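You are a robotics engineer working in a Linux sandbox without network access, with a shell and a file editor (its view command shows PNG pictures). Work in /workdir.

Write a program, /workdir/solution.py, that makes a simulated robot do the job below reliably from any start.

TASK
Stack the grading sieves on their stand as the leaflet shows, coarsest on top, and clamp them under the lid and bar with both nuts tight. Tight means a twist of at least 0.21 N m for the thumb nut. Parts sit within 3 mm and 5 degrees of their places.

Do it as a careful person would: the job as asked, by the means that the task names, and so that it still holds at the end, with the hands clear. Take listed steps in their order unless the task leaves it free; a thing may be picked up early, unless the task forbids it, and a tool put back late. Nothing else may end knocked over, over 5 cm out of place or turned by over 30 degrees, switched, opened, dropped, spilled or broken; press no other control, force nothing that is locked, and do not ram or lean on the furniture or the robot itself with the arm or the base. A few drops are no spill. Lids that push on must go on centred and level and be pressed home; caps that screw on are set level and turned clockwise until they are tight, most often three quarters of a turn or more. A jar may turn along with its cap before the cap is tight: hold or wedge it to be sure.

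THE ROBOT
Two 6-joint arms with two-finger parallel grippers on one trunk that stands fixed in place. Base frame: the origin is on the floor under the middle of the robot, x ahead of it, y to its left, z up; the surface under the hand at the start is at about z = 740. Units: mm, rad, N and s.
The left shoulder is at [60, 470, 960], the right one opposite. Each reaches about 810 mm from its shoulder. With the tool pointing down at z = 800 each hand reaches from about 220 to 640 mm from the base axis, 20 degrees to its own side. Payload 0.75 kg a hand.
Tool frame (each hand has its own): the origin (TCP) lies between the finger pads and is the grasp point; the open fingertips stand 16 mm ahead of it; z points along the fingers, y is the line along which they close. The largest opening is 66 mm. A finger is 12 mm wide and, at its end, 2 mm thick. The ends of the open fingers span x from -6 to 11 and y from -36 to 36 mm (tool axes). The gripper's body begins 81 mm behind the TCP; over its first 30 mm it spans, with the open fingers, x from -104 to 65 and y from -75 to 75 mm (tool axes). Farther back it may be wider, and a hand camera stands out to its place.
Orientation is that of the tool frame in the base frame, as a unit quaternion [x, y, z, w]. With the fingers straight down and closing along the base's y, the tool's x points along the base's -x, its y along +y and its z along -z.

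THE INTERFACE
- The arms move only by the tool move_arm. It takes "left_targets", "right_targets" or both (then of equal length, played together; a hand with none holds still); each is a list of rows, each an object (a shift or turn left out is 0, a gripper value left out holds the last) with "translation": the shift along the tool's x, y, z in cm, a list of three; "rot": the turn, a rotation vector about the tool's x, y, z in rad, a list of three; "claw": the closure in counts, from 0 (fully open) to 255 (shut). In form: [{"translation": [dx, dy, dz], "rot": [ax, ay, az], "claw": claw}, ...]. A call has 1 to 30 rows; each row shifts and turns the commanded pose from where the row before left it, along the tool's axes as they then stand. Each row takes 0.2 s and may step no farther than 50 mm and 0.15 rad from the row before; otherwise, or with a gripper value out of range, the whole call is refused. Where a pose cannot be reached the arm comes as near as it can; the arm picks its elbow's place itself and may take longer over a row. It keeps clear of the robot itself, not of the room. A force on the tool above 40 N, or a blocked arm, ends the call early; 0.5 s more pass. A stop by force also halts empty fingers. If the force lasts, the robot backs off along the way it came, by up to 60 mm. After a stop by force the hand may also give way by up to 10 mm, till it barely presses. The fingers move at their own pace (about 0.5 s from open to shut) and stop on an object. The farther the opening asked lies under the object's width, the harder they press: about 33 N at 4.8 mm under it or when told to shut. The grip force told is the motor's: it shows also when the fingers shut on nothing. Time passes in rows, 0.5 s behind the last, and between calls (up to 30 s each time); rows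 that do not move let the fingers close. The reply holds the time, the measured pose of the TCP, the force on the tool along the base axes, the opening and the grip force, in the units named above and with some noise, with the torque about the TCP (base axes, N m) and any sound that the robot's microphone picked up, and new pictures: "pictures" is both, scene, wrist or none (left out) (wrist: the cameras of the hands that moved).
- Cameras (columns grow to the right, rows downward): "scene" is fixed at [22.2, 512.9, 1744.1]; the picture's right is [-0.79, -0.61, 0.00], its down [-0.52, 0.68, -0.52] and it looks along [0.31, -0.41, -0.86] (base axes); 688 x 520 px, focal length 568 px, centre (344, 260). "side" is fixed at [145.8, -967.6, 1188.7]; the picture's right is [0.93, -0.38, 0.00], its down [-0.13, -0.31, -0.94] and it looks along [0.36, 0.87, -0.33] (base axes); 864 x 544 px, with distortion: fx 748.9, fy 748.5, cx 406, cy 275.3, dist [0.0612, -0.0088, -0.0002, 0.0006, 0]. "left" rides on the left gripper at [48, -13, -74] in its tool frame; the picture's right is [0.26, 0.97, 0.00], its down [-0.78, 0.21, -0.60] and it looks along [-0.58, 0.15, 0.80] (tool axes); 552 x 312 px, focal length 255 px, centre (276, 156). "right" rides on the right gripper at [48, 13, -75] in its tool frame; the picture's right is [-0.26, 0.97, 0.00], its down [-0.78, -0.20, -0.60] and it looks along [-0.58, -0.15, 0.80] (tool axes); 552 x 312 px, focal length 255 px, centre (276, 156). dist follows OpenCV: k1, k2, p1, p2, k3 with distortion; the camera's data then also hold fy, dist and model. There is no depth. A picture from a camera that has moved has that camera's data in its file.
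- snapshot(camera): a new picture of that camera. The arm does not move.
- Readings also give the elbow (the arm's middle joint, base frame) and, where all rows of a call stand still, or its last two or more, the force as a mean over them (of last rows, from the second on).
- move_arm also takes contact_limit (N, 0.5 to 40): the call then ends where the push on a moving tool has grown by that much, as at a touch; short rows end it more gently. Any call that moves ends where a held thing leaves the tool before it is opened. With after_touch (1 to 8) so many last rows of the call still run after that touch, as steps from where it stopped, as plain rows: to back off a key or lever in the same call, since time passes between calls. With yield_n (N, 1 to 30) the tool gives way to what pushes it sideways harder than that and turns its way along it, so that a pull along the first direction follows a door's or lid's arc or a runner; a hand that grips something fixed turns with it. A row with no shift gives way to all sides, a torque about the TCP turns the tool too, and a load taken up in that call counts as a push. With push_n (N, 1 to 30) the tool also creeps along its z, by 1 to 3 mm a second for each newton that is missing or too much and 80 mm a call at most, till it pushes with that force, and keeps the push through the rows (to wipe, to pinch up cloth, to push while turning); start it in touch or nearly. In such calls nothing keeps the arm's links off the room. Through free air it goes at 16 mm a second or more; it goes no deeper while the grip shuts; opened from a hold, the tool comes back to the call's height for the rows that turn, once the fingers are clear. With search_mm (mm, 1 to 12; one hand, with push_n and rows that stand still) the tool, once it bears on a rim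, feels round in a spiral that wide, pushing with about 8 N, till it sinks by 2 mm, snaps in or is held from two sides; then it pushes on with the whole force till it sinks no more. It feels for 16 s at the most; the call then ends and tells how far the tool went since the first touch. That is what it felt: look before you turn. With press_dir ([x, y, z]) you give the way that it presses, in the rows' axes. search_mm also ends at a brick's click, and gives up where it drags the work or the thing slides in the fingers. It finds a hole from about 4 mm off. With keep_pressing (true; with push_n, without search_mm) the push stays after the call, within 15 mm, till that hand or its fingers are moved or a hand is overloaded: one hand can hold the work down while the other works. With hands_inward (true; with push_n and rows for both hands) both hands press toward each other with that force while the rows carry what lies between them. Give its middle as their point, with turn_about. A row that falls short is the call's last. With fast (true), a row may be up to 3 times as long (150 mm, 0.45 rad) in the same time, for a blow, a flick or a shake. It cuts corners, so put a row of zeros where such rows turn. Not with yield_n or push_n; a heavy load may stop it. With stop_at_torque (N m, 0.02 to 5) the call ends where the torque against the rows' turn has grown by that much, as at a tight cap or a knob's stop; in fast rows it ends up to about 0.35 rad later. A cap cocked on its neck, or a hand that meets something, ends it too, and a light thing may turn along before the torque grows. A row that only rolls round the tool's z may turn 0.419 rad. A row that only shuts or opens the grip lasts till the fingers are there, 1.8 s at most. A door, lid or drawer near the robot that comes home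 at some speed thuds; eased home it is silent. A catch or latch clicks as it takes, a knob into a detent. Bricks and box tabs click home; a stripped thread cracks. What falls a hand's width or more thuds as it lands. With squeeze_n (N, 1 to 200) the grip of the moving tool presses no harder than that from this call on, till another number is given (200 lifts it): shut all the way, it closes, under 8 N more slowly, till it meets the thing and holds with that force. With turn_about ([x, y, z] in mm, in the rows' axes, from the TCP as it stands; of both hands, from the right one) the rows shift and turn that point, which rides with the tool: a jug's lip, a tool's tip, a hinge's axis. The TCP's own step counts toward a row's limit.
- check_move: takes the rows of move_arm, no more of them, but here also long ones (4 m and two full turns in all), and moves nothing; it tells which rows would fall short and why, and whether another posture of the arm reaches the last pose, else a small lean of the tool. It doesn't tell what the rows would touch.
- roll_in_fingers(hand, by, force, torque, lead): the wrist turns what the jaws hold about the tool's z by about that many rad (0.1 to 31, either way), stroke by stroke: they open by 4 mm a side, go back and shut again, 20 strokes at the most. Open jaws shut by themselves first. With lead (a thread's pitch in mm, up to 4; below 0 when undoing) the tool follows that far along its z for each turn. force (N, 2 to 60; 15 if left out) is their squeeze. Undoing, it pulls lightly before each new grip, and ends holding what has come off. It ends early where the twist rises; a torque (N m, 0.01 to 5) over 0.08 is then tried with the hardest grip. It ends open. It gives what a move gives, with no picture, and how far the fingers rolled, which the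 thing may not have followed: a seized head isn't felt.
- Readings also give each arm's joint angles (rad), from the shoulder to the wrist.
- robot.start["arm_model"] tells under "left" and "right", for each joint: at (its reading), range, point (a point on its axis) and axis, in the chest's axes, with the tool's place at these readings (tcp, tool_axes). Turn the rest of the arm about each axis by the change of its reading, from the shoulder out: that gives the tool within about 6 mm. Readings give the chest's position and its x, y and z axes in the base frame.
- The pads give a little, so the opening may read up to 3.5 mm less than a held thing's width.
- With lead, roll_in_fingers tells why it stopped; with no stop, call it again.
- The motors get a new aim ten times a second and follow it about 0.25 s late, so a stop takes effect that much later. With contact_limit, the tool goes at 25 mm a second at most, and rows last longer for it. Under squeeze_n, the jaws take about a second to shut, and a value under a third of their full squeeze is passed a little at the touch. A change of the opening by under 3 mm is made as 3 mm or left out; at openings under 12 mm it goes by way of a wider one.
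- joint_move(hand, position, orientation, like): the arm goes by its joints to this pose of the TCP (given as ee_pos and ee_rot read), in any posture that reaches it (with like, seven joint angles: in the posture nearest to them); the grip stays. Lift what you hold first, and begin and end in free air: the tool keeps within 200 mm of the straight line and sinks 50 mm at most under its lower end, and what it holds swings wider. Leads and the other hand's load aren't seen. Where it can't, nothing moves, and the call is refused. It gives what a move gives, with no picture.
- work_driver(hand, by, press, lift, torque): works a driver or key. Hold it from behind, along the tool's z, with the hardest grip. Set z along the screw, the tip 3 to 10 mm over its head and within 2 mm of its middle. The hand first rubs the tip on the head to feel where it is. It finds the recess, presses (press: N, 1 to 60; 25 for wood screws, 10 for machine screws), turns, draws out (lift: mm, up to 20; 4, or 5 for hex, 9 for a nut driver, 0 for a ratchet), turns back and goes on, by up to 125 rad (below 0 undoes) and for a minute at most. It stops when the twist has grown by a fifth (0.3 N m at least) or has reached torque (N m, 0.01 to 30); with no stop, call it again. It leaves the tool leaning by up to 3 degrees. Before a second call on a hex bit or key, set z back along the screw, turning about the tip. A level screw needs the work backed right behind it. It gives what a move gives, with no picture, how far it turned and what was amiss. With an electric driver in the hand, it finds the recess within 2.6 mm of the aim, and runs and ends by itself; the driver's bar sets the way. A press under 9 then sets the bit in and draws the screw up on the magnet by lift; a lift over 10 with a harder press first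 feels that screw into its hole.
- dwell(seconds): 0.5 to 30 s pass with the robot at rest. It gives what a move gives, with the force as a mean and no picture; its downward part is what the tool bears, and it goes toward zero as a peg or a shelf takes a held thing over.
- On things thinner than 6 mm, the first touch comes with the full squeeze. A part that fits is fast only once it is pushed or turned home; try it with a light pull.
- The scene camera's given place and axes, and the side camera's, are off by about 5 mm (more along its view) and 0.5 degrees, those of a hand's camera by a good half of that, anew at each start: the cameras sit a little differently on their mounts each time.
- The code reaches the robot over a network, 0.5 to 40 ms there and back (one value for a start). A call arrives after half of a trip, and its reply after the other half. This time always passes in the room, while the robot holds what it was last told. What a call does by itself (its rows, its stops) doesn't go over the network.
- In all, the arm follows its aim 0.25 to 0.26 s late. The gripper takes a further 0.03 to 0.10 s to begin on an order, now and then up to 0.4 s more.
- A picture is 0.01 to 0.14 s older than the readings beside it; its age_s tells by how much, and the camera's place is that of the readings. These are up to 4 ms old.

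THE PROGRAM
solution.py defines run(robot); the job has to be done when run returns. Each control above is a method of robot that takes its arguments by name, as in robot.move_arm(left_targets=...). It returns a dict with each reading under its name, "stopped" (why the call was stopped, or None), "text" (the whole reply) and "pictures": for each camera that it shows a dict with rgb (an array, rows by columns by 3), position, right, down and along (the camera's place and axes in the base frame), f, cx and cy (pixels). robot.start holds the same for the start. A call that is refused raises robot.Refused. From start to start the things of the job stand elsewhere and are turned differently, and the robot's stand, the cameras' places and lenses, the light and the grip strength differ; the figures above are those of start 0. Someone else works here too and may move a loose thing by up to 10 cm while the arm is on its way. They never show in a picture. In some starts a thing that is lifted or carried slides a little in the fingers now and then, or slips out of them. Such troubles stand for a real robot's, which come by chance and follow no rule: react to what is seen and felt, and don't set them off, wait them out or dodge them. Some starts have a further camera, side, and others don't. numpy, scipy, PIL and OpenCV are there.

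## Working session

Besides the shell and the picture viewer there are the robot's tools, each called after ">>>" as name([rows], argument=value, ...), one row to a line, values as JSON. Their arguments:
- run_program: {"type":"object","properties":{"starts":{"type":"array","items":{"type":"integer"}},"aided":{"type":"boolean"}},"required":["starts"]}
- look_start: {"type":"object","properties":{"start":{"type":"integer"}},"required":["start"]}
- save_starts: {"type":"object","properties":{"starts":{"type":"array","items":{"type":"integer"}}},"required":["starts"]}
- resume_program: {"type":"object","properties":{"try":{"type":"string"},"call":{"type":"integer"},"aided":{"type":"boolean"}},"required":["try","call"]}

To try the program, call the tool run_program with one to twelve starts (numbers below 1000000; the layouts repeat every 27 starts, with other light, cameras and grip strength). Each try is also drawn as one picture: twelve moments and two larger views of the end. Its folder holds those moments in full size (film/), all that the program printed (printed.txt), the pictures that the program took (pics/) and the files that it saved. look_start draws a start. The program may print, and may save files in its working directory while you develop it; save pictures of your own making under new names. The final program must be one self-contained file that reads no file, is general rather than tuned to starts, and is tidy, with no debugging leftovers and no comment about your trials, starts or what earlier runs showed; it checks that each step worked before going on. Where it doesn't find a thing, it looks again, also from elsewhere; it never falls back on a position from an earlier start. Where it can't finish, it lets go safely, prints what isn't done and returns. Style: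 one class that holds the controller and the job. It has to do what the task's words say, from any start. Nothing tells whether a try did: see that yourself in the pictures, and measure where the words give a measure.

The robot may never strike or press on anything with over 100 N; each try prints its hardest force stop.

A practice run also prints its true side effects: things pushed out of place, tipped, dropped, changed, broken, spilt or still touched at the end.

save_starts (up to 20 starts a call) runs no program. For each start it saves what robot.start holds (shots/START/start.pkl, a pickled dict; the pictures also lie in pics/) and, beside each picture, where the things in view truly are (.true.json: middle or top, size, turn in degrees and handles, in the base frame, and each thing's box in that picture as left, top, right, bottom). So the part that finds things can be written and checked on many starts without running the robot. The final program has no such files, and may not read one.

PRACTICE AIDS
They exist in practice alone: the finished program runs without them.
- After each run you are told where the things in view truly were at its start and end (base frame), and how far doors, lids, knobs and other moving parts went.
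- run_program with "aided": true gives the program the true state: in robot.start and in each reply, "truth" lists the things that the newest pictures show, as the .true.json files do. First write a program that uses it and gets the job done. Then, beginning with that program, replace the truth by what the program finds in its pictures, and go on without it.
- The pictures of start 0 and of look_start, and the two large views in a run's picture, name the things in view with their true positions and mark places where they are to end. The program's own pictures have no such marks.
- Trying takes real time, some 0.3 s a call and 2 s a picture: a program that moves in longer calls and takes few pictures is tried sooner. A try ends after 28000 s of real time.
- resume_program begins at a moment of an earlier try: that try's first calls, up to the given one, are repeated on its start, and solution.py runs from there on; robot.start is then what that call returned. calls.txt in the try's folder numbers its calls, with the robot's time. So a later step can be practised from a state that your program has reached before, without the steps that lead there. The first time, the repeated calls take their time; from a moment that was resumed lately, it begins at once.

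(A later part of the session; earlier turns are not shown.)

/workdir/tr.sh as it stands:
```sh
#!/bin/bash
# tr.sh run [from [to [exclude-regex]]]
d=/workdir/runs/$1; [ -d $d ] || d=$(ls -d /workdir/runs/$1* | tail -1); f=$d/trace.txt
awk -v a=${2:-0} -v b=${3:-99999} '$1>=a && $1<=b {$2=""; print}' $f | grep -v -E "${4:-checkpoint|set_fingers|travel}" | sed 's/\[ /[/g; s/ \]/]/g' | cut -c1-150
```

```bash
cd /workdir && for s in 14 16 17 18; do echo == $s; grep '!!\|STOPPED\|SOUND' runs/022_start$s/trace.txt | cut -c1-170 | awk '!seen[$3 $4 $5 $6 $7 $8 $9]++ || NR<5' | head -20; done; cat sv.py t21.py t27.py t28.py t26.py
```

```text
== 14
  73  157.6     !! take RuntimeError('the first nut was not at its place')
 578 1016.5     STOPPED stopped in row 9 (left hand): the held thing left the tool; the commanded pose is now the measured one
 582 1024.2    !! stroke RuntimeError('the first nut is not on its stud')
 588 1030.2   !! tighten RuntimeError('the first nut is not on its stud')
== 16
 151  278.9    !! take RuntimeError('the pan was not at its place')
 498  807.2     STOPPED stopped in row 2 (left hand): it sank and bears again, or is held from two sides; the commanded pose is now the measured one
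 524  859.5     STOPPED stopped in row 2 (left hand): it sank and bears again, or is held from two sides; the commanded pose is now the measured one
 543  894.2     SOUND heard: thud
 544  898.2    !! stroke RuntimeError('the first nut is not on its stud')
 549  903.2   !! tighten RuntimeError('the first nut is not on its stud')
== 17
 411  707.2     STOPPED stopped in row 2 (right hand): it sank and bears again, or is held from two sides; the commanded pose is now the measured one
 493  867.9     STOPPED stopped in row 9 (left hand): the held thing left the tool; the commanded pose is now the measured one
 513  905.6     STOPPED stopped in row 26 (left hand): the torque grew by the amount asked; the commanded pose is now the measured one
 521  920.5     STOPPED stopped in row 4 (left hand): the torque grew by the amount asked; the commanded pose is now the measured one
 526  926.9    !! shift RuntimeError('there is no way to move the second nut')
== 18
 184  332.7      STOPPED stopped in row 11 (left hand): the arm was blocked (hand on something outside); the commanded pose is now the measured one
 184  335.2      !! travel RuntimeError('the left arm met something on its way')
 298  480.3    !! nest RuntimeError('the pan does not go into its seat')
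 654 1038.1     STOPPED stopped in row 2 (left hand): it sank and bears again, or is held from two sides; the commanded pose is now the measured one
 658 1050.6    !! slip_on RuntimeError('the bar does not go over the stud')
 713 1151.8    !! take RuntimeError('the first nut was not at its place')
 805 1318.9     STOPPED stopped in row 27 (left hand): the torque grew by the amount asked; the commanded pose is now the measured one
 812 1332.8     STOPPED stopped in row 3 (left hand): the torque grew by the amount asked; the commanded pose is now the measured one
 900 1499.1     STOPPED stopped in row 4 (left hand): the torque grew by the amount asked; the commanded pose is now the measured one
 904 1504.2    !! stroke RuntimeError('the second nut is not on its stud')
 910 1510.3   !! tighten RuntimeError('the second nut is not on its stud')
"show sights: python sv.py run zoom half call[:name] ...   cyan = guess, magenta = result"
from vt import *
import pickle, zlib
def sights(run):
    f=open(rec.folder(run)+'/sights.pkl','rb'); S=[]
    while True:
        try: S.append(pickle.load(f))
        except EOFError: return S
def first_call(run): return int(open(rec.folder(run)+'/trace.txt').readline().split()[0])
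def kindpart(name,kind): return SimpleNamespace(name=name,kind=kind)
def rebuild(run,L,s,v=None):
    n,name,kind,eye,axes,free,guess,res=s
    i=n-first_call(run)
    while not L[i][2].get('pictures'): i-=1
    cam=min(L[i][2]['pictures'],key=lambda c:np.linalg.norm(L[i][2]['pictures'][c]['position']-eye))
    if v is None:
        v=V(L[0][2] if 'left' in L[0][2]['pictures'] and 'right' in L[0][2]['pictures'] else tools.load(0))
    if 'left_width' in L[i][2]: v.now=L[i][2]
    w=v.develop(L[i][2],cam); w.eye,w.axes=eye,axes; w.free=np.frombuffer(zlib.decompress(free),'u1').reshape(w.free.shape); w.truth=L[i][2].get('truth',[]); w.raw=L[i][2]['pictures'][cam]['rgb']
    return v,w
def show(v,w,part,poses,k,half,text='',gain=1.0):
    im=np.clip(up(w.raw,k)*gain,0,255).astype('u1'); c,_=cv2.findContours(up(w.free,k,cv2.INTER_NEAREST),cv2.RETR_LIST,cv2.CHAIN_APPROX_NONE); cv2.drawContours(im,c,-1,(255,255,0),1)
    for p,col in zip(poses,[(0,255,255),(255,0,255),(0,255,0)]):
        if p is not None: overlay(v,w,part,SimpleNamespace(place=p[0],axes=p[1]),im,k,col)
    if half:
        u=v.project(w,poses[0][0]+8*UP)[0]; u=np.clip(u,half,np.array([552,312])-half).astype(int); im=im[(u[1]-half)*k:(u[1]+half)*k,(u[0]-half)*k:(u[0]+half)*k]
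    return label(im.copy(),text)
if __name__=='__main__':
    run,k,half=sys.argv[1],int(sys.argv[2]),int(sys.argv[3]); L=rec.read(run); S=sights(run); ims=[]
    import os
    for a in sys.argv[4:]:
        n,_,name=a.partition(':')
        for s in [s for s in S if s[0]==int(n) and name in s[1]][-1:]:
            if 1:
                v,w=rebuild(run,L,s); ims.append(show(v,w,kindpart(*s[1:3]),s[6:8],k,half,f'{n} {s[1]}',float(os.environ.get('GAIN',1))))
    save('a',grid(ims,max(1,min(len(ims),(1700 if half else 2300)//ims[0].shape[1]))))
from vt import *
import sv
run=sys.argv[1]; L=rec.read(run); f=sv.first_call(run); ims=[]
print(f,len(L))
for n in map(int,sys.argv[2:]):
    r=L[n-f][2]
    for c in r['pictures']:
        ims.append(label(up(r['pictures'][c]['rgb'],2).copy(),f'{n} {c}'))
save('a',grid(ims,2))
"offsets of the stack from the stand's axis (truth) after each mount"
import rec,sys,numpy as np,glob
for run in sys.argv[1:]:
    L=rec.read(run); tr=open(rec.folder(run)+'/trace.txt').read().split('\n'); f=int(tr[0].split()[0])
    ends=[int(l.split()[0]) for l in tr if 'checkpoint mount' in l or 'checkpoint tighten' in l]+[f+len(L)-1]
    print(run)
    for n in ends:
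        for i in range(n-f,0,-1):
            T=L[i][2].get('truth') if isinstance(L[i][2],dict) else None
            if T and any('stand' in t['name'] for t in T): break
        s=[t for t in T if 'stand' in t['name']][0]; c=np.array(s['centre'])
        S=sorted([t for t in T if np.hypot(*(np.array(t['centre'])-c)[:2])<20 and t is not s],key=lambda t:t['centre'][2])
        print(' ',n,s['centre'][:2],s['yaw'],*['%d:%d,%d'%(t['centre'][2],*(np.array(t['centre'])-c)[:2]) for t in S])
"truth of lid, bar, stand per call"
import rec,sys,numpy as np
run,a,b=sys.argv[1],int(sys.argv[2]),int(sys.argv[3]); names=sys.argv[4].split(','); L=rec.read(run); f=int(open(rec.folder(run)+'/trace.txt').readline().split()[0])
for n in range(a,b):
    nm,k,r=L[n-f]
    if not isinstance(r,dict): continue
    arm='left' if 'left_targets' in k or k.get('hand')=='left' else 'right'; rows=k.get(arm+'_targets',[{}])
    what='claw%d'%rows[0]['claw'] if 'claw' in rows[0] else 'feel' if 'search_mm' in k else 'TURN' if 'stop_at_torque' in k else 'look' if 'pictures' in k else nm[:4]
    T=['%s%s/%s/%s'%(x[:3],np.int32(t['centre']),t.get('yaw'),t.get('tilt')) for x in names for t in r.get('truth',[]) if x in t['name'] and (t['centre'][2]>850)]
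    print(n,what,arm[0],np.int32(r[arm+'_ee_pos']),'F',np.int32(r[arm+'_ft_force']),*T)
import rec,numpy as np,sys,job
L=rec.read(sys.argv[1]); a=sys.argv[2]
for n in range(int(sys.argv[3]),int(sys.argv[4])):
    nm,k,r=L[n]; T=[(t['centre'],t['tilt']) for t in r.get('truth',[]) if 'nut' in t['name'] and t['centre'][2]>900]; S=[(t['centre'][:2],t['yaw'],t['tilt']) for t in r.get('truth',[]) if 'stand' in t['name']]
    rows=k.get(a+'_targets',[{}]); what='claw%d'%rows[0]['claw'] if 'claw' in rows[0] else 'TURN' if 'stop_at_torque' in k else 'look' if 'pictures' in k else 'back' if len(rows)>8 else 'move'
    if what not in('look',): print(n,what,r[a+'_ee_pos'],np.round(np.array(r[a+'_joint angles'])[[1,3,4,5]],3).tolist(),r[a+'_ft_force'],*T,*S)
```

```bash
cd /workdir && ./tr.sh 022_start14 520 590 'checkpoint|travel' | cut -c1-140 | head -90; python sv.py 022_start14 5 50 560 566 574 582 588
```

```text
520  settle True 4 miss [0.5 0.2 0.8] [-0.1 0.1 0.2] F [-2.6 1.5 0.3]
521  feel 4 [-0.5 0.1 -2.1] F [1.1 3.2 6.]
522  sight bar [434.7 200.4 937.5] d[-0. 0.4 0.3] t1.1 y12.0 m0.51 s0.19 err[3.6 3.4 -3.5] T0/12.0
522  sight bar [435. 200.1 938.6] d[0.3 0.1 1.3] t0.8 y12.5 m0.57 s0.22 err[4. 3.2 -2.4] T0/12.0
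522  held [-18.3 0.6 21.8] [1. 0.2 0.4] w 25.5
522  misfit bar -0.3 [-0.9 0.3 0.]
522  let_go
523  set_fingers left 50.00 -> 50.40
525  sight bar [433.4 198.8 939.6] d[-1.3 -1.6 2.] t0.0 y12.2 m0.46 s0.34 err[2.4 1.8 -1.4] T0/12.0
525  sight bar [433. 198.7 939.6] d[-1.7 -1.7 2.1] t0.5 y12.1 m0.43 s0.32 err[2. 1.7 -1.4] T0/12.0
525  misfit bar 0.3 [0. -0. 0.]
525  mount first nut
525  see_support first nut plan(left lean 0 strain 0.1)
526  set_fingers left 66 -> 65.90
529  sight lid [435.8 199.8 912.1] d[0.7 0.5 -0.2] t0.0 y12.0 m0.43 s0.31 err[3.8 2.8 -2.4] T0/68.0
529  hunt bar [433.7 201.5 939.2] d[-0.4 2.1 0.1] t0.1 y11.3 m0.63 s0.39 err[2.7 4.5 -1.8] T0/12.0
531  sight bar [434.2 200.3 939.2] d[0.5 -1.2 0.] t0.0 y12.0 m0.74 s0.27 err[3.2 3.3 -1.8] T0/12.0
531  take first nut plan(left lean 0 strain 0.1)
532  set_fingers left 55.00 -> 54.90
534  sight first nut [498.6 472.1 750.3] d[-0.9 -0.4 2.3] t0.0 y15.5 m0.97 s0.97 err[0.6 2.1 2.3] T0/79.0
534  sight first nut [498.3 472. 750.6] d[-1.2 -0.6 1.7] t1.5 y15.5 m0.90 s0.90 err[0.5 2.1 2.6] T0/79.0
536  sight first nut [498.8 472.1 748.3] d[0.2 -0.1 0.3] t0.0 y15.5 m0.91 s0.91 err[0.8 2.1 0.3] T0/79.0
536  sight first nut [498.6 472.1 748.4] d[-0. -0. -1.9] t0.9 y15.5 m0.91 s0.91 err[0.7 2.1 0.4] T0/79.0
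536  grasp first nut plan(left lean 0 strain 0.1) 45
537  settle True 1 miss [-0. -1. -1.2] [0.1 -0.1 -0.1] F [1.7 1.3 3.9]
538  settle True 0 miss [0.1 -0.8 0.6] [0.2 -0.1 0.2] F [3.7 -0.3 3.3]
539  set_fingers left 0 -> 30.00
541  sight first nut [497.9 474.1 790.9] d[-0. 0.5 -1.4] t1.8 y15.5 m0.90 s0.62 err[1. 2.9 -2.1] T0/79.0
541  held [-0. 0.5 20.3] [-1.9 0.2 -0.2] w 30.0
541  bring first nut
543  sight first nut [430.7 255.9 993.6] d[-0. 0.1 -0.1] t0.0 y12.1 m0.80 s0.55 err[2.7 2.9 -0.4] T2/76.0
543  sight first nut [430.6 255.9 993.7] d[-0.1 0.1 0.1] t0.5 y12.1 m0.80 s0.55 err[2.6 2.8 -0.3] T2/76.0
543  held [-0. 0.6 20.4] [-1.9 0.1 -0.2] w 30.0
545  slip_on first nut
546  sight first nut [504.4 214.9 971.9] d[0.1 0. 0.] t0.2 y11.9 m0.83 s0.57 err[3.3 3.8 -1.1] T2/75.0
546  sight first nut [504.3 214.9 972.] d[-0. 0. 0.1] t0.8 y11.9 m0.87 s0.59 err[3.3 3.8 -1.] T2/75.0
546  held [-0.1 0.6 20.4] [-1.9 0.1 -0.2] w 30.0
546  settle True 0 miss [-0.2 0.6 -0.7] [-0.2 0.1 0.1] F [15.8 -8.8 2.9]
547  feel 2.5 [5.1 4.5 -0.1] F [17. -8.8 12.5]
548  sight first nut [509.9 219.9 955.6] d[0.2 0.1 0.1] t2.7 y11.4 m0.56 s0.39 err[3.5 3.9 -2.4] T0/72.0
548  sight first nut [509.6 220. 955.8] d[-0.1 0.2 0.2] t1.5 y11.4 m0.72 s0.50 err[3.5 3.8 -2.2] T0/72.0
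548  held [-0. 0.8 20.1] [-3.8 1.7 -0.2] w 30.2
548  misfit first nut -0.0 [-0.1 -0.2 0.]
548  let_go
549  set_fingers left 55.00 -> 55.30
551  sight first nut [508.9 220. 957.1] d[-0.7 0. 1.4] t0.0 y11.4 m0.94 s0.94 err[2.9 4. -0.9] T0/72.0
551  sight first nut [508.7 220.1 957.3] d[-0.9 0.1 1.6] t0.9 y11.4 m0.93 s0.93 err[2.8 4. -0.7] T0/72.0
551  misfit first nut 1.0 [0. -0. 0.]
551  tighten first nut
552  set_fingers left 55.00 -> 55.30
555  sight first nut [512.2 218.6 958.] d[3.3 -1.4 1.8] t0.2 y11.4 m0.83 s0.83 err[6.2 2.6 -0.] T0/72.0
556  centre_camera left first nut
557  roll True q-0.30 M [-0.13, -0.16, 0.05] w 55.3
558  sight first nut [509.9 220.8 957.5] d[-2.3 2.2 -0.5] t0.1 y11.4 m0.72 s0.69 err[3.9 4.8 -0.5] T0/72.0
560  sight first nut [511.9 218. 956.9] d[2. -2.8 -0.5] t0.2 y11.4 m0.81 s0.81 err[5.9 2. -1.1] T0/72.0
560  camera [-5.2 -1.9 1.2]
563  settle True 3 miss [-0.5 0. -1.] [0.1 -0.1 -0.2] F [11.8 -6.9 0.5]
564  set_fingers left 0 5 -> 30.60
565  roll True q-2.75 M [0.05, 0.23, 0.0] w 30.8
566  set_fingers left 55.00 -> 54.50
568  sight first nut [510.4 219.7 956.4] d[-0.5 0.3 -0.5] t0.2 y11.4 m0.88 s0.88 err[4.4 3.6 -0.6] T0/112.0
568  stroke left first nut 5.60 0.30 -> False
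570  settle True 2 miss [-0.5 0.1 0.6] [0.1 0.1 -0.4] F [11.4 -5.8 1.9]
571  set_fingers left 0 5 -> 31.40
572  roll True q-2.75 M [-0.12, -0.29, 0.04] w 31.4
573  set_fingers left 55.00 -> 55.30
575  sight first nut [511.3 222.1 955.1] d[0.9 2.4 -1.3] t0.2 y11.4 m0.80 s0.80 err[4.3 4. -0.9] T0/152.0
575  stroke left first nut 5.60 0.30 -> False
576  settle True 1 miss [-0.4 0.7 -0.4] [0.1 0.2 0.] F [-2.6 2.5 -2.9]
577  set_fingers left 0 5 -> 31.00
578  STOPPED stopped in row 9 (left hand): the held thing left the tool; the commanded pose is now the measured one
579  roll False q0.48 M [0.12, 0.06, 0.03] w 22.6
580  set_fingers left 55.00 -> 55.70
582  sight first nut NONE
582  !! stroke RuntimeError('the first nut is not on its stud')
582  recover
583  set_fingers left 66 -> 65.50
584  tighten first nut
585  set_fingers left 55.00 -> 55.70
588  sight first nut NONE
588  !! tighten RuntimeError('the first nut is not on its stud')
588  recover
589  set_fingers left 66 -> 65.50
590  tighten first nut
```

View /workdir/v/a.png

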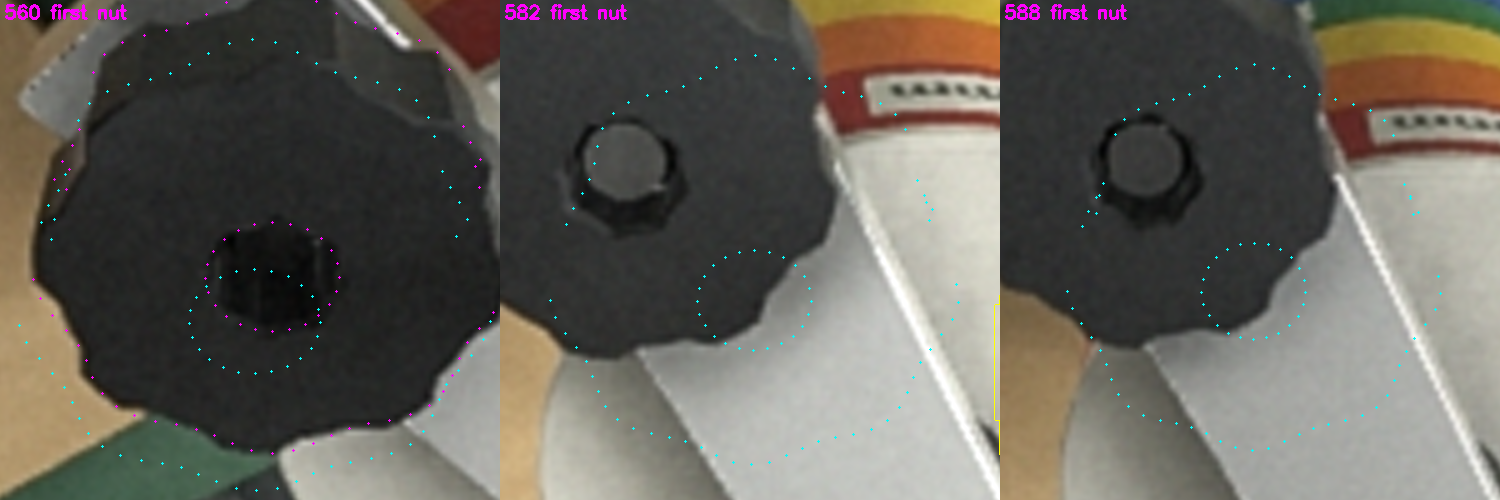

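```bash
cd /workdir && python t26.py 022_start14 left 556 590
```

```text
556 move [506.4, 216.3, 973.3] [0.585, 1.002, 0.026, 1.564] [1.3, -1.4, 2.9] ([506.0, 216.0, 966.0], 0) ([435.0, 204.0], -170.0, 0)
557 move [507.3, 216.2, 970.9] [0.586, 1.004, 0.026, 1.559] [-6.0, 3.4, -1.4] ([506.0, 216.0, 966.0], 0) ([435.0, 204.0], -170.0, 0)
559 move [506.7, 216.7, 969.6] [0.588, 1.007, 0.026, 1.557] [4.3, -2.6, 2.4] ([506.0, 216.0, 966.0], 0) ([435.0, 204.0], -170.0, 0)
561 move [506.7, 219.6, 971.3] [0.585, 1.009, 0.016, 1.564] [10.9, -6.2, -0.7] ([506.0, 216.0, 966.0], 0) ([435.0, 204.0], -170.0, 0)
562 move [505.7, 216.9, 975.8] [0.579, 1.002, 0.03, 1.569] [1.6, -0.9, -6.3] ([506.0, 216.0, 966.0], 0) ([435.0, 204.0], -170.0, 0)
563 move [506.4, 217.6, 975.7] [0.579, 1.004, 0.026, 1.564] [11.8, -6.9, 0.5] ([506.0, 216.0, 966.0], 0) ([435.0, 204.0], -170.0, 0)
564 claw255 [506.3, 217.7, 976.2] [0.578, 1.004, 0.026, 1.564] [9.4, -6.6, -0.3] ([506.0, 216.0, 966.0], 0) ([435.0, 204.0], -170.0, 0)
565 TURN [506.3, 218.1, 975.9] [0.576, 1.007, 0.026, 1.564] [5.6, -2.9, 0.2] ([506.0, 216.0, 965.0], 0) ([435.0, 204.0], -170.0, 0)
566 claw42 [506.4, 217.9, 976.0] [0.576, 1.007, 0.024, 1.564] [2.0, -2.1, -3.1] ([506.0, 216.0, 965.0], 0) ([435.0, 204.0], -170.0, 0)
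567 back [506.4, 218.3, 978.1] [0.576, 1.002, 0.024, 1.569] [6.1, -3.8, 0.9] ([506.0, 216.0, 965.0], 0) ([435.0, 204.0], -170.0, 0)
569 move [506.9, 217.7, 976.2] [0.574, 1.009, 0.026, 1.557] [10.8, -6.1, 3.6] ([506.0, 216.0, 965.0], 0) ([435.0, 204.0], -170.0, 0)
570 move [506.3, 218.4, 973.3] [0.574, 1.018, 0.026, 1.552] [11.4, -5.8, 1.9] ([506.0, 216.0, 965.0], 0) ([435.0, 204.0], -170.0, 0)
571 claw255 [505.3, 218.8, 971.6] [0.574, 1.025, 0.026, 1.55] [5.2, -3.6, 0.4] ([506.0, 216.0, 965.0], 0) ([435.0, 204.0], -170.0, 0)
572 TURN [505.7, 220.0, 971.4] [0.574, 1.026, 0.024, 1.55] [-1.7, 0.4, 0.0] ([507.0, 218.0, 964.0], 0) ([436.0, 206.0], -170.0, 0)
573 claw42 [505.8, 219.9, 971.4] [0.572, 1.026, 0.024, 1.548] [10.3, -6.0, 1.1] ([507.0, 218.0, 964.0], 0) ([436.0, 206.0], -170.0, 0)
574 back [505.0, 220.4, 972.1] [0.572, 1.026, 0.024, 1.553] [-0.9, -0.4, -2.2] ([507.0, 218.0, 964.0], 0) ([436.0, 206.0], -170.0, 0)
576 move [506.8, 219.4, 974.7] [0.572, 1.018, 0.024, 1.553] [-2.6, 2.5, -2.9] ([507.0, 218.0, 964.0], 0) ([436.0, 206.0], -170.0, 0)
577 claw255 [507.8, 218.0, 978.2] [0.571, 1.007, 0.024, 1.553] [3.6, -2.2, 0.5] ([507.0, 218.0, 964.0], 0) ([436.0, 206.0], -170.0, 0)
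578 TURN [506.7, 223.0, 978.9] [0.569, 1.009, 0.023, 1.571] [3.1, -1.8, 3.3] ([521.0, 221.0, 964.0], 0) ([449.0, 229.0], 174.0, 0)
579 move [506.6, 222.8, 979.0] [0.569, 1.009, 0.023, 1.571] [-2.6, 1.6, -5.2] ([521.0, 221.0, 964.0], 0) ([449.0, 229.0], 174.0, 0)
580 claw42 [507.9, 219.2, 980.8] [0.569, 1.004, 0.024, 1.56] [1.4, -0.2, -3.2] ([521.0, 221.0, 964.0], 0) ([449.0, 229.0], 174.0, 0)
581 move [509.3, 218.0, 983.7] [0.562, 1.004, 0.024, 1.55] [3.6, -1.6, -2.9] ([521.0, 221.0, 964.0], 0) ([449.0, 229.0], 174.0, 0)
583 claw0 [509.2, 218.0, 984.2] [0.562, 1.004, 0.024, 1.552] [8.3, -4.8, -0.5] ([521.0, 221.0, 964.0], 0) ([449.0, 229.0], 174.0, 0)
584 move [509.5, 218.0, 1011.2] [0.562, 0.913, 0.024, 1.634] [-5.9, 3.5, -5.0] ([521.0, 221.0, 964.0], 0) ([449.0, 229.0], 174.0, 0)
585 claw42 [509.6, 217.7, 1011.9] [0.562, 0.911, 0.024, 1.635] [-2.0, 2.2, -3.0] ([521.0, 221.0, 964.0], 0) ([449.0, 229.0], 174.0, 0)
586 move [510.2, 217.6, 1011.5] [0.562, 0.911, 0.024, 1.63] [-3.2, 2.3, -0.7] ([521.0, 221.0, 964.0], 0) ([449.0, 229.0], 174.0, 0)
587 move [506.0, 220.3, 999.3] [0.574, 0.934, 0.021, 1.639] [1.5, -0.7, 3.4] ([521.0, 221.0, 964.0], 0) ([449.0, 229.0], 174.0, 0)
589 claw0 [505.2, 220.1, 997.7] [0.574, 0.937, 0.024, 1.639] [1.7, -1.4, 2.6] ([521.0, 221.0, 964.0], 0) ([449.0, 229.0], 174.0, 0)
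```

```bash
cd /workdir && ./tr.sh 022_start16 518 550 'checkpoint|travel' | cut -c1-140 | head -60; python t26.py 022_start16 left 520 550; python t28.py 022_start16 540 545 bar,nut
```

```text
518  sight first nut [296.7 632.5 793.4] d[0.8 0.2 -0.9] t1.0 y0.0 m0.89 s0.61 err[-7.3 0.4 -0.6] T0/-73.0
518  held [-0.4 0.2 20.7] [-1.3 -0.2 0.1] w 30.5
518  bring first nut
520  sight first nut [444.4 299.3 992.4] d[0. -0.1 0.] t0.1 y-30.9 m0.64 s0.42 err[-3.6 2.3 -1.6] T1/-103.0
520  sight first nut [444.1 299.3 992.6] d[-0.3 -0.1 0.3] t0.6 y-30.9 m0.71 s0.47 err[-3.9 2.3 -1.4] T1/-103.0
520  held [-0.4 0.1 20.6] [-1.3 -0.1 0.1] w 30.5
522  slip_on first nut
523  sight first nut [522.3 265.7 970.8] d[-0.1 -0. -0.1] t0.3 y-31.0 m0.89 s0.57 err[-2.7 3.7 -0.2] T1/-103.0
523  sight first nut [522.2 266.1 971.1] d[-0.2 0.3 0.1] t1.3 y-31.0 m0.88 s0.56 err[-2.8 3.9 0.1] T1/-103.0
523  held [-0.3 0. 20.7] [-1.4 -0.1 0.1] w 30.5
523  settle True 0 miss [0.5 0.1 0.8] [-0.1 -0.3 -0.1] F [3. -1.4 3.6]
524  STOPPED stopped in row 2 (left hand): it sank and bears again, or is held from two sides; the commanded pose is now the measured one
524  feel 2.5 [-3.4 0.3 -3.] F [-9.7 4.4 -3.7]
525  sight first nut NONE
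525  sight first nut [521.7 265.6 953.6] d[2.1 -0.4 -0.3] t3.5 y-30.9 m0.54 s0.34 err[-1.7 3. -2.4] T21/-99.0
525  held [-2.3 0.8 21.] [-0.9 -4.7 0.1] w 30.2
525  misfit first nut -2.0 [-0.5 0.4 0.]
525  let_go
526  set_fingers left 55.00 -> 55.20
528  sight first nut [522. 267.1 952.5] d[0.3 1.4 -1.2] t0.0 y-30.9 m0.48 s0.48 err[-2. 4.1 2.5] T5/-101.0
528  sight first nut [525.2 267.4 948.7] d[3.5 1.8 -4.9] t15.9 y-31.6 m0.66 s0.66 err[-0.9 4. -1.6] T5/-101.0
528  misfit first nut -3.8 [-1. -0.2 0.]
528  tighten first nut
529  set_fingers left 55.00 -> 55.20
532  sight first nut [524.2 265. 949.5] d[-1. -2.5 -7.1] t0.3 y-31.6 m0.69 s0.69 err[0.2 2. -0.5] T5/-101.0
533  centre_camera left first nut
534  roll True q-0.32 M [-0.09, -0.21, 0.02] w 55.2
535  sight first nut [521.7 268. 949.2] d[-2.5 3. -0.3] t0.2 y-31.6 m0.65 s0.62 err[-2.4 5. -0.8] T5/-101.0
537  sight first nut [524.3 264.3 948.8] d[2.6 -3.7 -0.4] t0.3 y-31.6 m0.75 s0.75 err[0.2 1.3 -1.2] T5/-101.0
537  camera [2.2 -1.5 -2.2]
539  settle True 2 miss [-0.7 -0.6 0.3] [-0.6 0.2 0.] F [9.1 -3.8 -1.6]
540  set_fingers left 0 5 -> 30.50
541  roll True q-2.77 M [-0.09, -0.15, 0.05] w 30.5
542  set_fingers left 55.00 -> 54.60
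543  SOUND heard: thud
544  sight first nut NONE
544  !! stroke RuntimeError('the first nut is not on its stud')
544  recover
545  set_fingers left 66 -> 65.50
546  tighten first nut
547  set_fingers left 55.00 -> 55.40
549  sight first nut NONE
549  !! tighten RuntimeError('the first nut is not on its stud')
549  recover
550  set_fingers left 66 -> 65.50
521 move [523.5, 262.5, 1006.9] [0.553, 0.942, -0.03, 1.646] [-13.5, 6.6, -5.4] ([525.0, 262.0, 995.0], 1) ([483.0, 203.0], -140.0, 0)
522 move [523.6, 262.1, 991.2] [0.555, 0.991, -0.03, 1.599] [3.3, -1.3, 4.2] ([525.0, 262.0, 980.0], 1) ([483.0, 203.0], -140.0, 0)
524 move [521.6, 262.9, 974.7] [0.557, 1.045, -0.031, 1.555] [-9.7, 4.4, -3.7] ([523.0, 263.0, 964.0], 21) ([483.0, 203.0], -140.0, 0)
526 claw42 [522.5, 262.4, 974.9] [0.557, 1.044, -0.031, 1.552] [7.6, -3.4, 2.3] ([524.0, 263.0, 958.0], 5) ([483.0, 203.0], -140.0, 0)
527 move [523.8, 261.8, 1015.4] [0.555, 0.913, -0.031, 1.669] [-9.2, 5.0, -4.9] ([524.0, 263.0, 958.0], 5) ([483.0, 203.0], -140.0, 0)
529 claw42 [524.0, 261.5, 1016.8] [0.555, 0.908, -0.031, 1.672] [-9.4, 4.3, -5.2] ([524.0, 263.0, 958.0], 5) ([483.0, 203.0], -140.0, 0)
530 move [524.1, 261.7, 1013.1] [0.562, 0.908, -0.031, 1.672] [-0.2, 0.3, 1.4] ([524.0, 263.0, 958.0], 5) ([483.0, 203.0], -140.0, 0)
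531 back [525.9, 265.0, 996.3] [0.552, 0.981, -0.059, 1.604] [1.0, -0.7, -3.2] ([524.0, 263.0, 958.0], 5) ([483.0, 203.0], -140.0, 0)
533 move [525.3, 260.3, 970.6] [0.559, 1.056, -0.052, 1.522] [1.8, -1.6, 4.0] ([524.0, 263.0, 958.0], 5) ([483.0, 203.0], -140.0, 0)
534 move [524.5, 260.4, 967.9] [0.559, 1.065, -0.052, 1.517] [-5.6, 2.8, 0.3] ([524.0, 263.0, 958.0], 5) ([483.0, 203.0], -140.0, 0)
536 move [524.4, 260.3, 966.9] [0.56, 1.065, -0.051, 1.517] [-1.5, 0.5, 1.3] ([524.0, 263.0, 958.0], 5) ([483.0, 203.0], -140.0, 0)
538 move [523.4, 263.1, 967.7] [0.559, 1.065, -0.063, 1.527] [7.8, -3.8, -2.9] ([524.0, 263.0, 958.0], 5) ([483.0, 203.0], -140.0, 0)
539 move [524.9, 263.0, 970.9] [0.552, 1.065, -0.065, 1.518] [9.1, -3.8, -1.6] ([524.0, 263.0, 958.0], 5) ([483.0, 203.0], -140.0, 0)
540 claw255 [525.5, 263.1, 973.3] [0.548, 1.065, -0.07, 1.517] [10.1, -4.8, -0.4] ([525.0, 265.0, 958.0], 7) ([483.0, 203.0], -140.0, 0)
541 TURN [530.1, 272.3, 976.5] [0.541, 1.065, -0.075, 1.513] [7.7, -0.3, 0.2] ([530.0, 274.0, 961.0], 8) ([483.0, 203.0], -140.0, 0)
542 claw42 [533.1, 282.5, 977.7] [0.539, 1.065, -0.079, 1.518] [9.7, 2.0, 1.9] ([530.0, 276.0, 956.0], 11) ([484.0, 203.0], -140.0, 0)
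543 back [525.6, 262.1, 982.1] [0.531, 1.065, -0.065, 1.513] [0.1, -0.3, -0.5] ([485.0, 220.0], -151.0, 0)
545 claw0 [524.9, 262.5, 982.2] [0.531, 1.065, -0.066, 1.517] [-5.5, 3.3, -2.4] ([485.0, 220.0], -151.0, 0)
546 move [524.8, 263.3, 1007.6] [0.531, 0.981, -0.068, 1.6] [-0.2, -0.5, -4.8] ([485.0, 220.0], -151.0, 0)
547 claw42 [524.9, 263.9, 1008.3] [0.529, 0.979, -0.072, 1.602] [3.5, -1.9, -3.1] ([485.0, 220.0], -151.0, 0)
548 move [523.1, 261.5, 995.3] [0.552, 0.984, -0.056, 1.604] [-4.7, 2.0, 0.2] ([485.0, 220.0], -151.0, 0)
540 claw255 l [525 263 973] F [10 -4  0] bar[476 210 946]/47.0/7 nut[525 265 958]/-103.0/7
541 TURN l [530 272 976] F [7 0 0] bar[476 209 946]/47.0/0 nut[530 274 961]/-62.0/8
542 claw42 l [533 282 977] F [9 2 1] bar[477 208 946]/47.0/11 nut[530 276 956]/-62.0/11
543 move l [525 262 982] F [0 0 0] bar[467 240 935]/51.0/13
544 look l [525 262 982] F [-1  1  0] bar[467 240 935]/51.0/13
```

```bash
cd /workdir && ./tr.sh 022_start18 880 912 'checkpoint|travel' | cut -c1-140 | head -60; python t26.py 022_start18 left 880 912
```

```text
881  sight second nut [354.6 261.5 954.7] d[-0.1 -0.1 -0.8] t0.3 y-44.6 m0.69 s0.69 err[6.6 -0.5 0.7] T0/-136.0
881  stroke left second nut 5.60 0.30 -> False
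881  settle True 0 miss [0.1 0.3 -1.4] [-0.5 0.1 -0.] F [-1.4 1.2 -2.2]
882  set_fingers left 0 5 -> 31.70
883  roll True q-2.74 M [0.06, -0.09, 0.01] w 31.7
884  set_fingers left 55.00 -> 54.80
886  sight second nut [354.6 261.5 954.] d[0. -0. -0.7] t0.5 y-44.6 m0.73 s0.73 err[6.6 -0.5 1.] T0/-94.0
886  stroke left second nut 5.60 0.30 -> False
887  settle True 1 miss [0.2 0.6 0.] [-0.6 -0.2 -0.] F [-2.1 1. 0.7]
888  set_fingers left 0 5 -> 31.50
889  roll True q-2.74 M [-0.07, -0.18, 0.0] w 31.2
890  set_fingers left 55.00 -> 55.20
892  sight second nut [354.8 261.9 952.4] d[0.1 0.4 -1.6] t0.2 y-44.6 m0.74 s0.74 err[6.7 -0.1 0.4] T0/-53.0
892  stroke left second nut 5.60 0.30 -> False
893  settle True 1 miss [-0.1 -0.9 1.1] [-0.8 -0.5 0.3] F [3. -2.6 -3.1]
894  set_fingers left 0 5 -> 30.60
895  roll True q-2.74 M [0.14, 0.16, 0.09] w 30.6
896  set_fingers left 55.00 -> 55.70
898  sight second nut [354.8 261.2 951.4] d[0. -0.7 -1.] t0.1 y-44.6 m0.51 s0.51 err[6.8 -0.8 0.4] T0/-13.0
898  stroke left second nut 5.60 0.30 -> False
898  settle True 0 miss [-0.7 -0.2 0.] [-0.5 -0. 0.3] F [3.1 -3.1 -0.4]
899  set_fingers left 0 200 -> 30.80
900  STOPPED stopped in row 4 (left hand): the torque grew by the amount asked; the commanded pose is now the measured one
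901  roll False q2.29 M [0.01, -0.05, -0.3] w 30.8
902  set_fingers left 55.00 -> 54.80
904  sight second nut NONE
904  !! stroke RuntimeError('the second nut is not on its stud')
904  recover
905  set_fingers left 66 -> 65.80
906  tighten second nut
907  set_fingers left 55.00 -> 54.80
910  sight second nut NONE
910  !! tighten RuntimeError('the second nut is not on its stud')
910  recover
911  set_fingers left 66 -> 65.80
912  tighten second nut
880 back [351.1, 266.2, 973.7] [0.047, 1.806, -0.047, 1.321] [0.5, 0.2, -0.9] ([451.0, 161.0, 959.0], 0) ([348.0, 262.0, 962.0], 0) ([400.0, 212.0], -45.0, 0)
882 claw255 [351.0, 266.5, 973.9] [0.047, 1.806, -0.047, 1.321] [2.2, -1.1, -0.3] ([451.0, 161.0, 959.0], 0) ([348.0, 262.0, 962.0], 0) ([400.0, 212.0], -45.0, 0)
883 TURN [351.1, 266.5, 974.0] [0.047, 1.806, -0.049, 1.321] [2.8, -0.9, -0.4] ([451.0, 161.0, 959.0], 0) ([348.0, 262.0, 961.0], 0) ([400.0, 212.0], -45.0, 0)
884 claw42 [350.9, 266.6, 974.1] [0.045, 1.806, -0.047, 1.323] [1.4, -1.2, -1.7] ([451.0, 161.0, 959.0], 0) ([348.0, 262.0, 961.0], 0) ([400.0, 212.0], -45.0, 0)
885 back [350.7, 266.1, 974.3] [0.045, 1.806, -0.045, 1.321] [6.1, -4.6, 2.0] ([451.0, 161.0, 959.0], 0) ([348.0, 262.0, 961.0], 0) ([400.0, 212.0], -45.0, 0)
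887 move [350.8, 265.9, 972.5] [0.051, 1.806, -0.045, 1.321] [-2.1, 1.0, 0.7] ([451.0, 161.0, 959.0], 0) ([348.0, 262.0, 961.0], 0) ([400.0, 212.0], -45.0, 0)
888 claw255 [351.1, 266.4, 972.1] [0.052, 1.806, -0.047, 1.321] [-0.7, 0.8, 2.3] ([451.0, 161.0, 959.0], 0) ([348.0, 262.0, 961.0], 0) ([400.0, 212.0], -45.0, 0)
889 TURN [351.2, 266.3, 971.4] [0.054, 1.806, -0.047, 1.321] [-2.6, 1.7, -0.3] ([451.0, 161.0, 959.0], 0) ([348.0, 262.0, 960.0], 0) ([400.0, 212.0], -45.0, 0)
890 claw42 [351.3, 266.5, 971.3] [0.054, 1.806, -0.049, 1.321] [-1.2, 1.1, 1.2] ([451.0, 161.0, 959.0], 0) ([348.0, 262.0, 960.0], 0) ([400.0, 212.0], -45.0, 0)
891 back [349.9, 266.0, 970.2] [0.058, 1.806, -0.045, 1.326] [-2.0, 0.8, 0.2] ([451.0, 161.0, 959.0], 0) ([348.0, 262.0, 960.0], 0) ([400.0, 212.0], -45.0, 0)
893 move [351.2, 267.5, 971.3] [0.054, 1.806, -0.045, 1.325] [3.0, -2.6, -3.1] ([451.0, 161.0, 959.0], 0) ([348.0, 262.0, 960.0], 0) ([400.0, 212.0], -45.0, 0)
894 claw255 [351.3, 266.5, 972.8] [0.052, 1.805, -0.044, 1.323] [1.4, -0.7, 0.4] ([451.0, 161.0, 959.0], 0) ([348.0, 262.0, 960.0], 0) ([400.0, 212.0], -45.0, 0)
895 TURN [351.2, 266.5, 972.4] [0.051, 1.806, -0.045, 1.321] [3.6, -3.4, 0.1] ([451.0, 161.0, 959.0], 0) ([348.0, 262.0, 959.0], 0) ([400.0, 212.0], -45.0, 0)
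896 claw42 [351.5, 266.3, 972.3] [0.051, 1.806, -0.045, 1.318] [1.5, -1.1, 0.1] ([451.0, 161.0, 959.0], 0) ([348.0, 262.0, 959.0], 0) ([400.0, 212.0], -45.0, 0)
897 back [351.9, 267.0, 972.5] [0.051, 1.806, -0.045, 1.318] [3.9, -3.3, -0.5] ([451.0, 161.0, 959.0], 0) ([348.0, 262.0, 959.0], 0) ([400.0, 212.0], -45.0, 0)
899 claw255 [351.3, 266.2, 972.7] [0.049, 1.808, -0.045, 1.318] [1.9, -1.5, 0.2] ([451.0, 161.0, 959.0], 0) ([348.0, 262.0, 959.0], 0) ([400.0, 212.0], -45.0, 0)
900 TURN [351.3, 266.5, 972.8] [0.049, 1.808, -0.044, 1.319] [1.4, 0.9, 3.1] ([451.0, 161.0, 959.0], 0) ([348.0, 262.0, 959.0], 0) ([400.0, 212.0], -45.0, 0)
901 move [351.2, 266.3, 972.8] [0.049, 1.808, -0.044, 1.319] [0.6, -0.8, -11.7] ([451.0, 161.0, 959.0], 0) ([348.0, 262.0, 959.0], 0) ([400.0, 212.0], -45.0, 0)
902 claw42 [352.2, 265.7, 976.1] [0.044, 1.803, -0.044, 1.319] [1.2, -0.6, -5.3] ([451.0, 161.0, 959.0], 0) ([348.0, 262.0, 959.0], 0) ([400.0, 212.0], -45.0, 0)
903 move [352.6, 266.1, 977.5] [0.04, 1.801, -0.044, 1.319] [4.3, -3.1, -1.7] ([451.0, 161.0, 959.0], 0) ([348.0, 262.0, 959.0], 0) ([400.0, 212.0], -45.0, 0)
905 claw0 [352.9, 266.6, 978.0] [0.04, 1.799, -0.047, 1.323] [-0.9, 0.7, -3.9] ([451.0, 161.0, 959.0], 0) ([348.0, 262.0, 959.0], 0) ([400.0, 212.0], -45.0, 0)
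906 move [353.7, 266.0, 1008.5] [0.009, 1.733, -0.047, 1.401] [1.8, -1.4, -4.5] ([451.0, 161.0, 959.0], 0) ([348.0, 262.0, 959.0], 0) ([400.0, 212.0], -45.0, 0)
907 claw42 [353.6, 265.7, 1009.3] [0.009, 1.731, -0.051, 1.403] [2.3, -1.0, -4.2] ([451.0, 161.0, 959.0], 0) ([348.0, 262.0, 959.0], 0) ([400.0, 212.0], -45.0, 0)
908 move [353.6, 265.7, 1009.5] [0.009, 1.731, -0.051, 1.403] [4.2, -2.5, 1.5] ([451.0, 161.0, 959.0], 0) ([348.0, 262.0, 959.0], 0) ([400.0, 212.0], -45.0, 0)
909 move [350.8, 265.2, 997.8] [0.026, 1.749, -0.04, 1.395] [1.6, -1.0, 4.5] ([451.0, 161.0, 959.0], 0) ([348.0, 262.0, 959.0], 0) ([400.0, 212.0], -45.0, 0)
911 claw0 [350.2, 265.2, 995.6] [0.026, 1.756, -0.037, 1.388] [4.2, -1.5, 3.3] ([451.0, 161.0, 959.0], 0) ([348.0, 262.0, 959.0], 0) ([400.0, 212.0], -45.0, 0)
```

```bash
cd /workdir && python sv.py 022_start18 4 62 892 898 904 910; cp v/a.png v/b.png;  ./tr.sh 022_start16 470 518 'checkpoint|travel|set_fing' | cut -c1-140 | head -70; python t28.py 022_start16 492 504 bar,stand
```

```text
470  let_go
473  sight lid [482.8 204.7 912.8] d[4.7 -3.1 -0.3] t0.2 y43.9 m0.99 s0.71 err[-0.2 2.7 -1.7] T0/123.0
473  sight lid [482.8 204.7 912.7] d[4.7 -3.2 -0.5] t0.6 y43.8 m0.99 s0.71 err[-0.3 2.6 -1.8] T0/123.0
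473  misfit lid 0.1 [-0. -0.1 0.]
474  mount bar
474  see_support bar plan(left lean 0 strain 0.0)
477  sight lid [482.3 204.5 913.7] d[-0.5 -0.2 0.9] t0.2 y43.9 m0.88 s0.78 err[-0.7 2.5 -0.8] T0/123.0
477  sight studs NONE
479  sight lid [481.8 204. 913.5] d[-0.5 -0.5 -0.2] t0.3 y43.9 m1.00 s0.85 err[-1.2 2. -1.] T0/123.0
479  take bar plan(left lean 0 strain 0.0)
482  sight bar [363.7 17.1 749.8] d[-0.3 2.2 -5.2] t0.0 y-59.9 m1.00 s0.71 err[-0.3 4.1 1.8] T0/-61.0
482  sight bar [364.7 15.8 748.6] d[0.6 0.9 2.2] t0.4 y-59.9 m1.00 s0.71 err[0.7 2.8 0.6] T0/-61.0
484  sight bar [363.7 16.7 747.6] d[-0. -0.5 -7.4] t0.1 y-59.9 m1.00 s0.73 err[-0.3 3.7 -0.4] T0/-61.0
484  sight bar [364.2 15.9 747.3] d[0.4 -1.3 -2.6] t0.6 y-59.8 m1.00 s0.73 err[0.2 2.8 -0.7] T0/-61.0
484  grasp bar plan(left lean 0 strain 0.0) 45
487  settle True 3 miss [1.5 -0.4 2.7] [-0. -0.2 -0.2] F [3. -4.1 -5.3]
489  settle True 1 miss [-0.7 0.4 -0.] [-0. 0.3 0.2] F [-5.5 9. 3.6]
492  sight bar [363.7 17.8 789.8] d[0.5 -0.3 -1.3] t0.5 y-60.2 m1.00 s0.36 err[1.8 2.8 -2.2] T0/-61.0
492  held [-15.8 0.3 21.9] [0.7 0. -0.4] w 25.2
492  bring bar
494  sight bar [407. 256.8 994.1] d[-0.1 -0. 0.2] t0.2 y44.4 m1.00 s0.37 err[-3. 0.8 -1.9] T0/44.0
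494  sight bar [406.6 256.3 994.5] d[-0.4 -0.5 0.5] t0.3 y44.4 m0.97 s0.36 err[-3.3 0.3 -1.5] T0/44.0
494  held [-15.7 0.3 21.7] [0.7 0.1 -0.5] w 25.2
496  slip_on bar
497  sight bar [477.4 208.1 972.8] d[-0. 0. 0.] t0.2 y43.8 m0.79 s0.29 err[-1.6 1.1 -1.2] T1/43.0
497  sight bar [477. 207.5 973.5] d[-0.4 -0.6 0.7] t0.4 y43.9 m0.79 s0.29 err[-1.9 0.5 -0.5] T1/43.0
497  held [-15.7 0.3 21.7] [0.7 0.2 -0.5] w 25.2
497  settle True 0 miss [0.2 -0.1 -0.3] [0.1 -0.2 0.1] F [2.5 -1.3 2.9]
498  STOPPED stopped in row 2 (left hand): it sank and bears again, or is held from two sides; the commanded pose is now the measured one
498  feel 4 [-4.1 2.9 -2.3] F [-5.7 3.8 -3.5]
499  sight bar [474.3 210.8 938.9] d[0.4 0.1 0.6] t0.2 y47.5 m0.95 s0.33 err[-1.7 0.8 -2.1] T0/47.0
499  sight bar [474.1 210.3 939.3] d[0.2 -0.3 1.1] t0.0 y47.5 m0.89 s0.31 err[-1.9 0.3 -1.7] T0/47.0
499  held [-16. 0.2 21.] [0.6 -0.1 -0.1] w 25.2
499  misfit bar -1.4 [-0.1 0. 0.]
499  let_go
502  sight bar [473.8 209.7 940.] d[-0.5 -1.1 1.1] t0.0 y47.5 m0.88 s0.62 err[-2.2 -0.3 -1.] T0/47.0
502  sight bar [473.4 209.4 940.1] d[-0.9 -1.4 1.2] t0.8 y47.5 m0.87 s0.62 err[-2.6 -0.7 -0.9] T0/47.0
502  misfit bar -0.4 [-0. -0. 0.]
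502  mount first nut
502  see_support first nut plan(left lean 0 strain 0.0)
506  sight lid [482.6 205. 912.7] d[0.8 1. -0.8] t0.1 y43.9 m0.46 s0.34 err[-0.4 3.1 -1.8] T0/123.0
506  hunt bar [475.6 214. 939.6] d[1. 3.3 -0.1] t0.1 y47.5 m0.68 s0.58 err[-0.4 4. -1.4] T0/47.0
508  sight bar [474.4 212.7 939.6] d[-1.2 -1.3 -0.] t0.0 y47.2 m0.86 s0.47 err[-1.6 2.7 -1.4] T0/47.0
508  take first nut plan(left lean 0 strain 0.0)
511  sight first nut [296.1 631.5 750.1] d[-2.7 0.3 2.1] t0.0 y0.0 m0.91 s0.91 err[-6.9 0.5 2.1] T0/-73.0
511  sight first nut [295.4 631.9 750.6] d[-3.4 0.7 2.4] t3.2 y0.1 m0.92 s0.92 err[-7.2 0.7 2.6] T0/-73.0
513  sight first nut [295.4 631.2 749.7] d[-0.7 -0.3 1.7] t0.0 y0.0 m0.91 s0.91 err[-7.6 0.2 1.7] T0/-73.0
513  sight first nut [295.2 631. 749.9] d[-1. -0.5 -0.2] t1.7 y-0.0 m0.90 s0.90 err[-7.6 0.1 1.9] T0/-73.0
513  grasp first nut plan(left lean 0 strain 0.0) 45
514  settle True 1 miss [0.1 -0.2 -0.6] [0.1 -0.3 0.] F [0.8 0.7 3.]
515  settle True 0 miss [-0.5 -0.5 -0.3] [0.1 0. -0.1] F [1.4 1.2 3.]
518  sight first nut [296.7 632.5 793.4] d[0.8 0.2 -0.9] t1.0 y0.0 m0.89 s0.61 err[-7.3 0.4 -0.6] T0/-73.0
518  held [-0.4 0.2 20.7] [-1.3 -0.2 0.1] w 30.5
518  bring first nut
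492 look l [353  26 811] F [ 0 -1 -7] sta[483 203 854]/-140.0/0
493 move l [ 398  243 1016] F [1 0 2] bar[ 409  256 1001]/44.0/0 sta[483 203 854]/-140.0/0
494 look l [ 398  243 1016] F [1 0 2] bar[ 410  256 1001]/44.0/0 sta[483 203 854]/-140.0/0
495 move l [ 467  195 1010] F [-10   7  -4] bar[479 209 995]/44.0/0 sta[483 203 854]/-140.0/0
496 move l [467 193 995] F [2 0 2] bar[479 207 980]/43.0/1 sta[483 203 854]/-140.0/0
497 look l [467 193 994] F [ 2 -1  2] bar[479 207 979]/43.0/1 sta[483 203 854]/-140.0/0
498 feel l [464 194 960] F [-5  3 -3] bar[476 210 946]/47.0/0 sta[483 203 854]/-140.0/0
499 look l [464 194 960] F [-6  4 -2] bar[476 210 946]/47.0/0 sta[483 203 854]/-140.0/0
500 claw61 l [465 194 960] F [ 5 -5  2] bar[476 210 946]/47.0/0 sta[483 203 854]/-140.0/0
501 move l [ 466  193 1003] F [ 0  0 -5] bar[476 210 946]/47.0/0 sta[483 203 854]/-140.0/0
502 look l [ 467  193 1004] F [ 1  0 -4] bar[476 210 946]/47.0/0 sta[483 203 854]/-140.0/0
503 claw0 l [ 467  193 1004] F [ 5 -3 -3] bar[476 210 946]/47.0/0 sta[483 203 854]/-140.0/0
```

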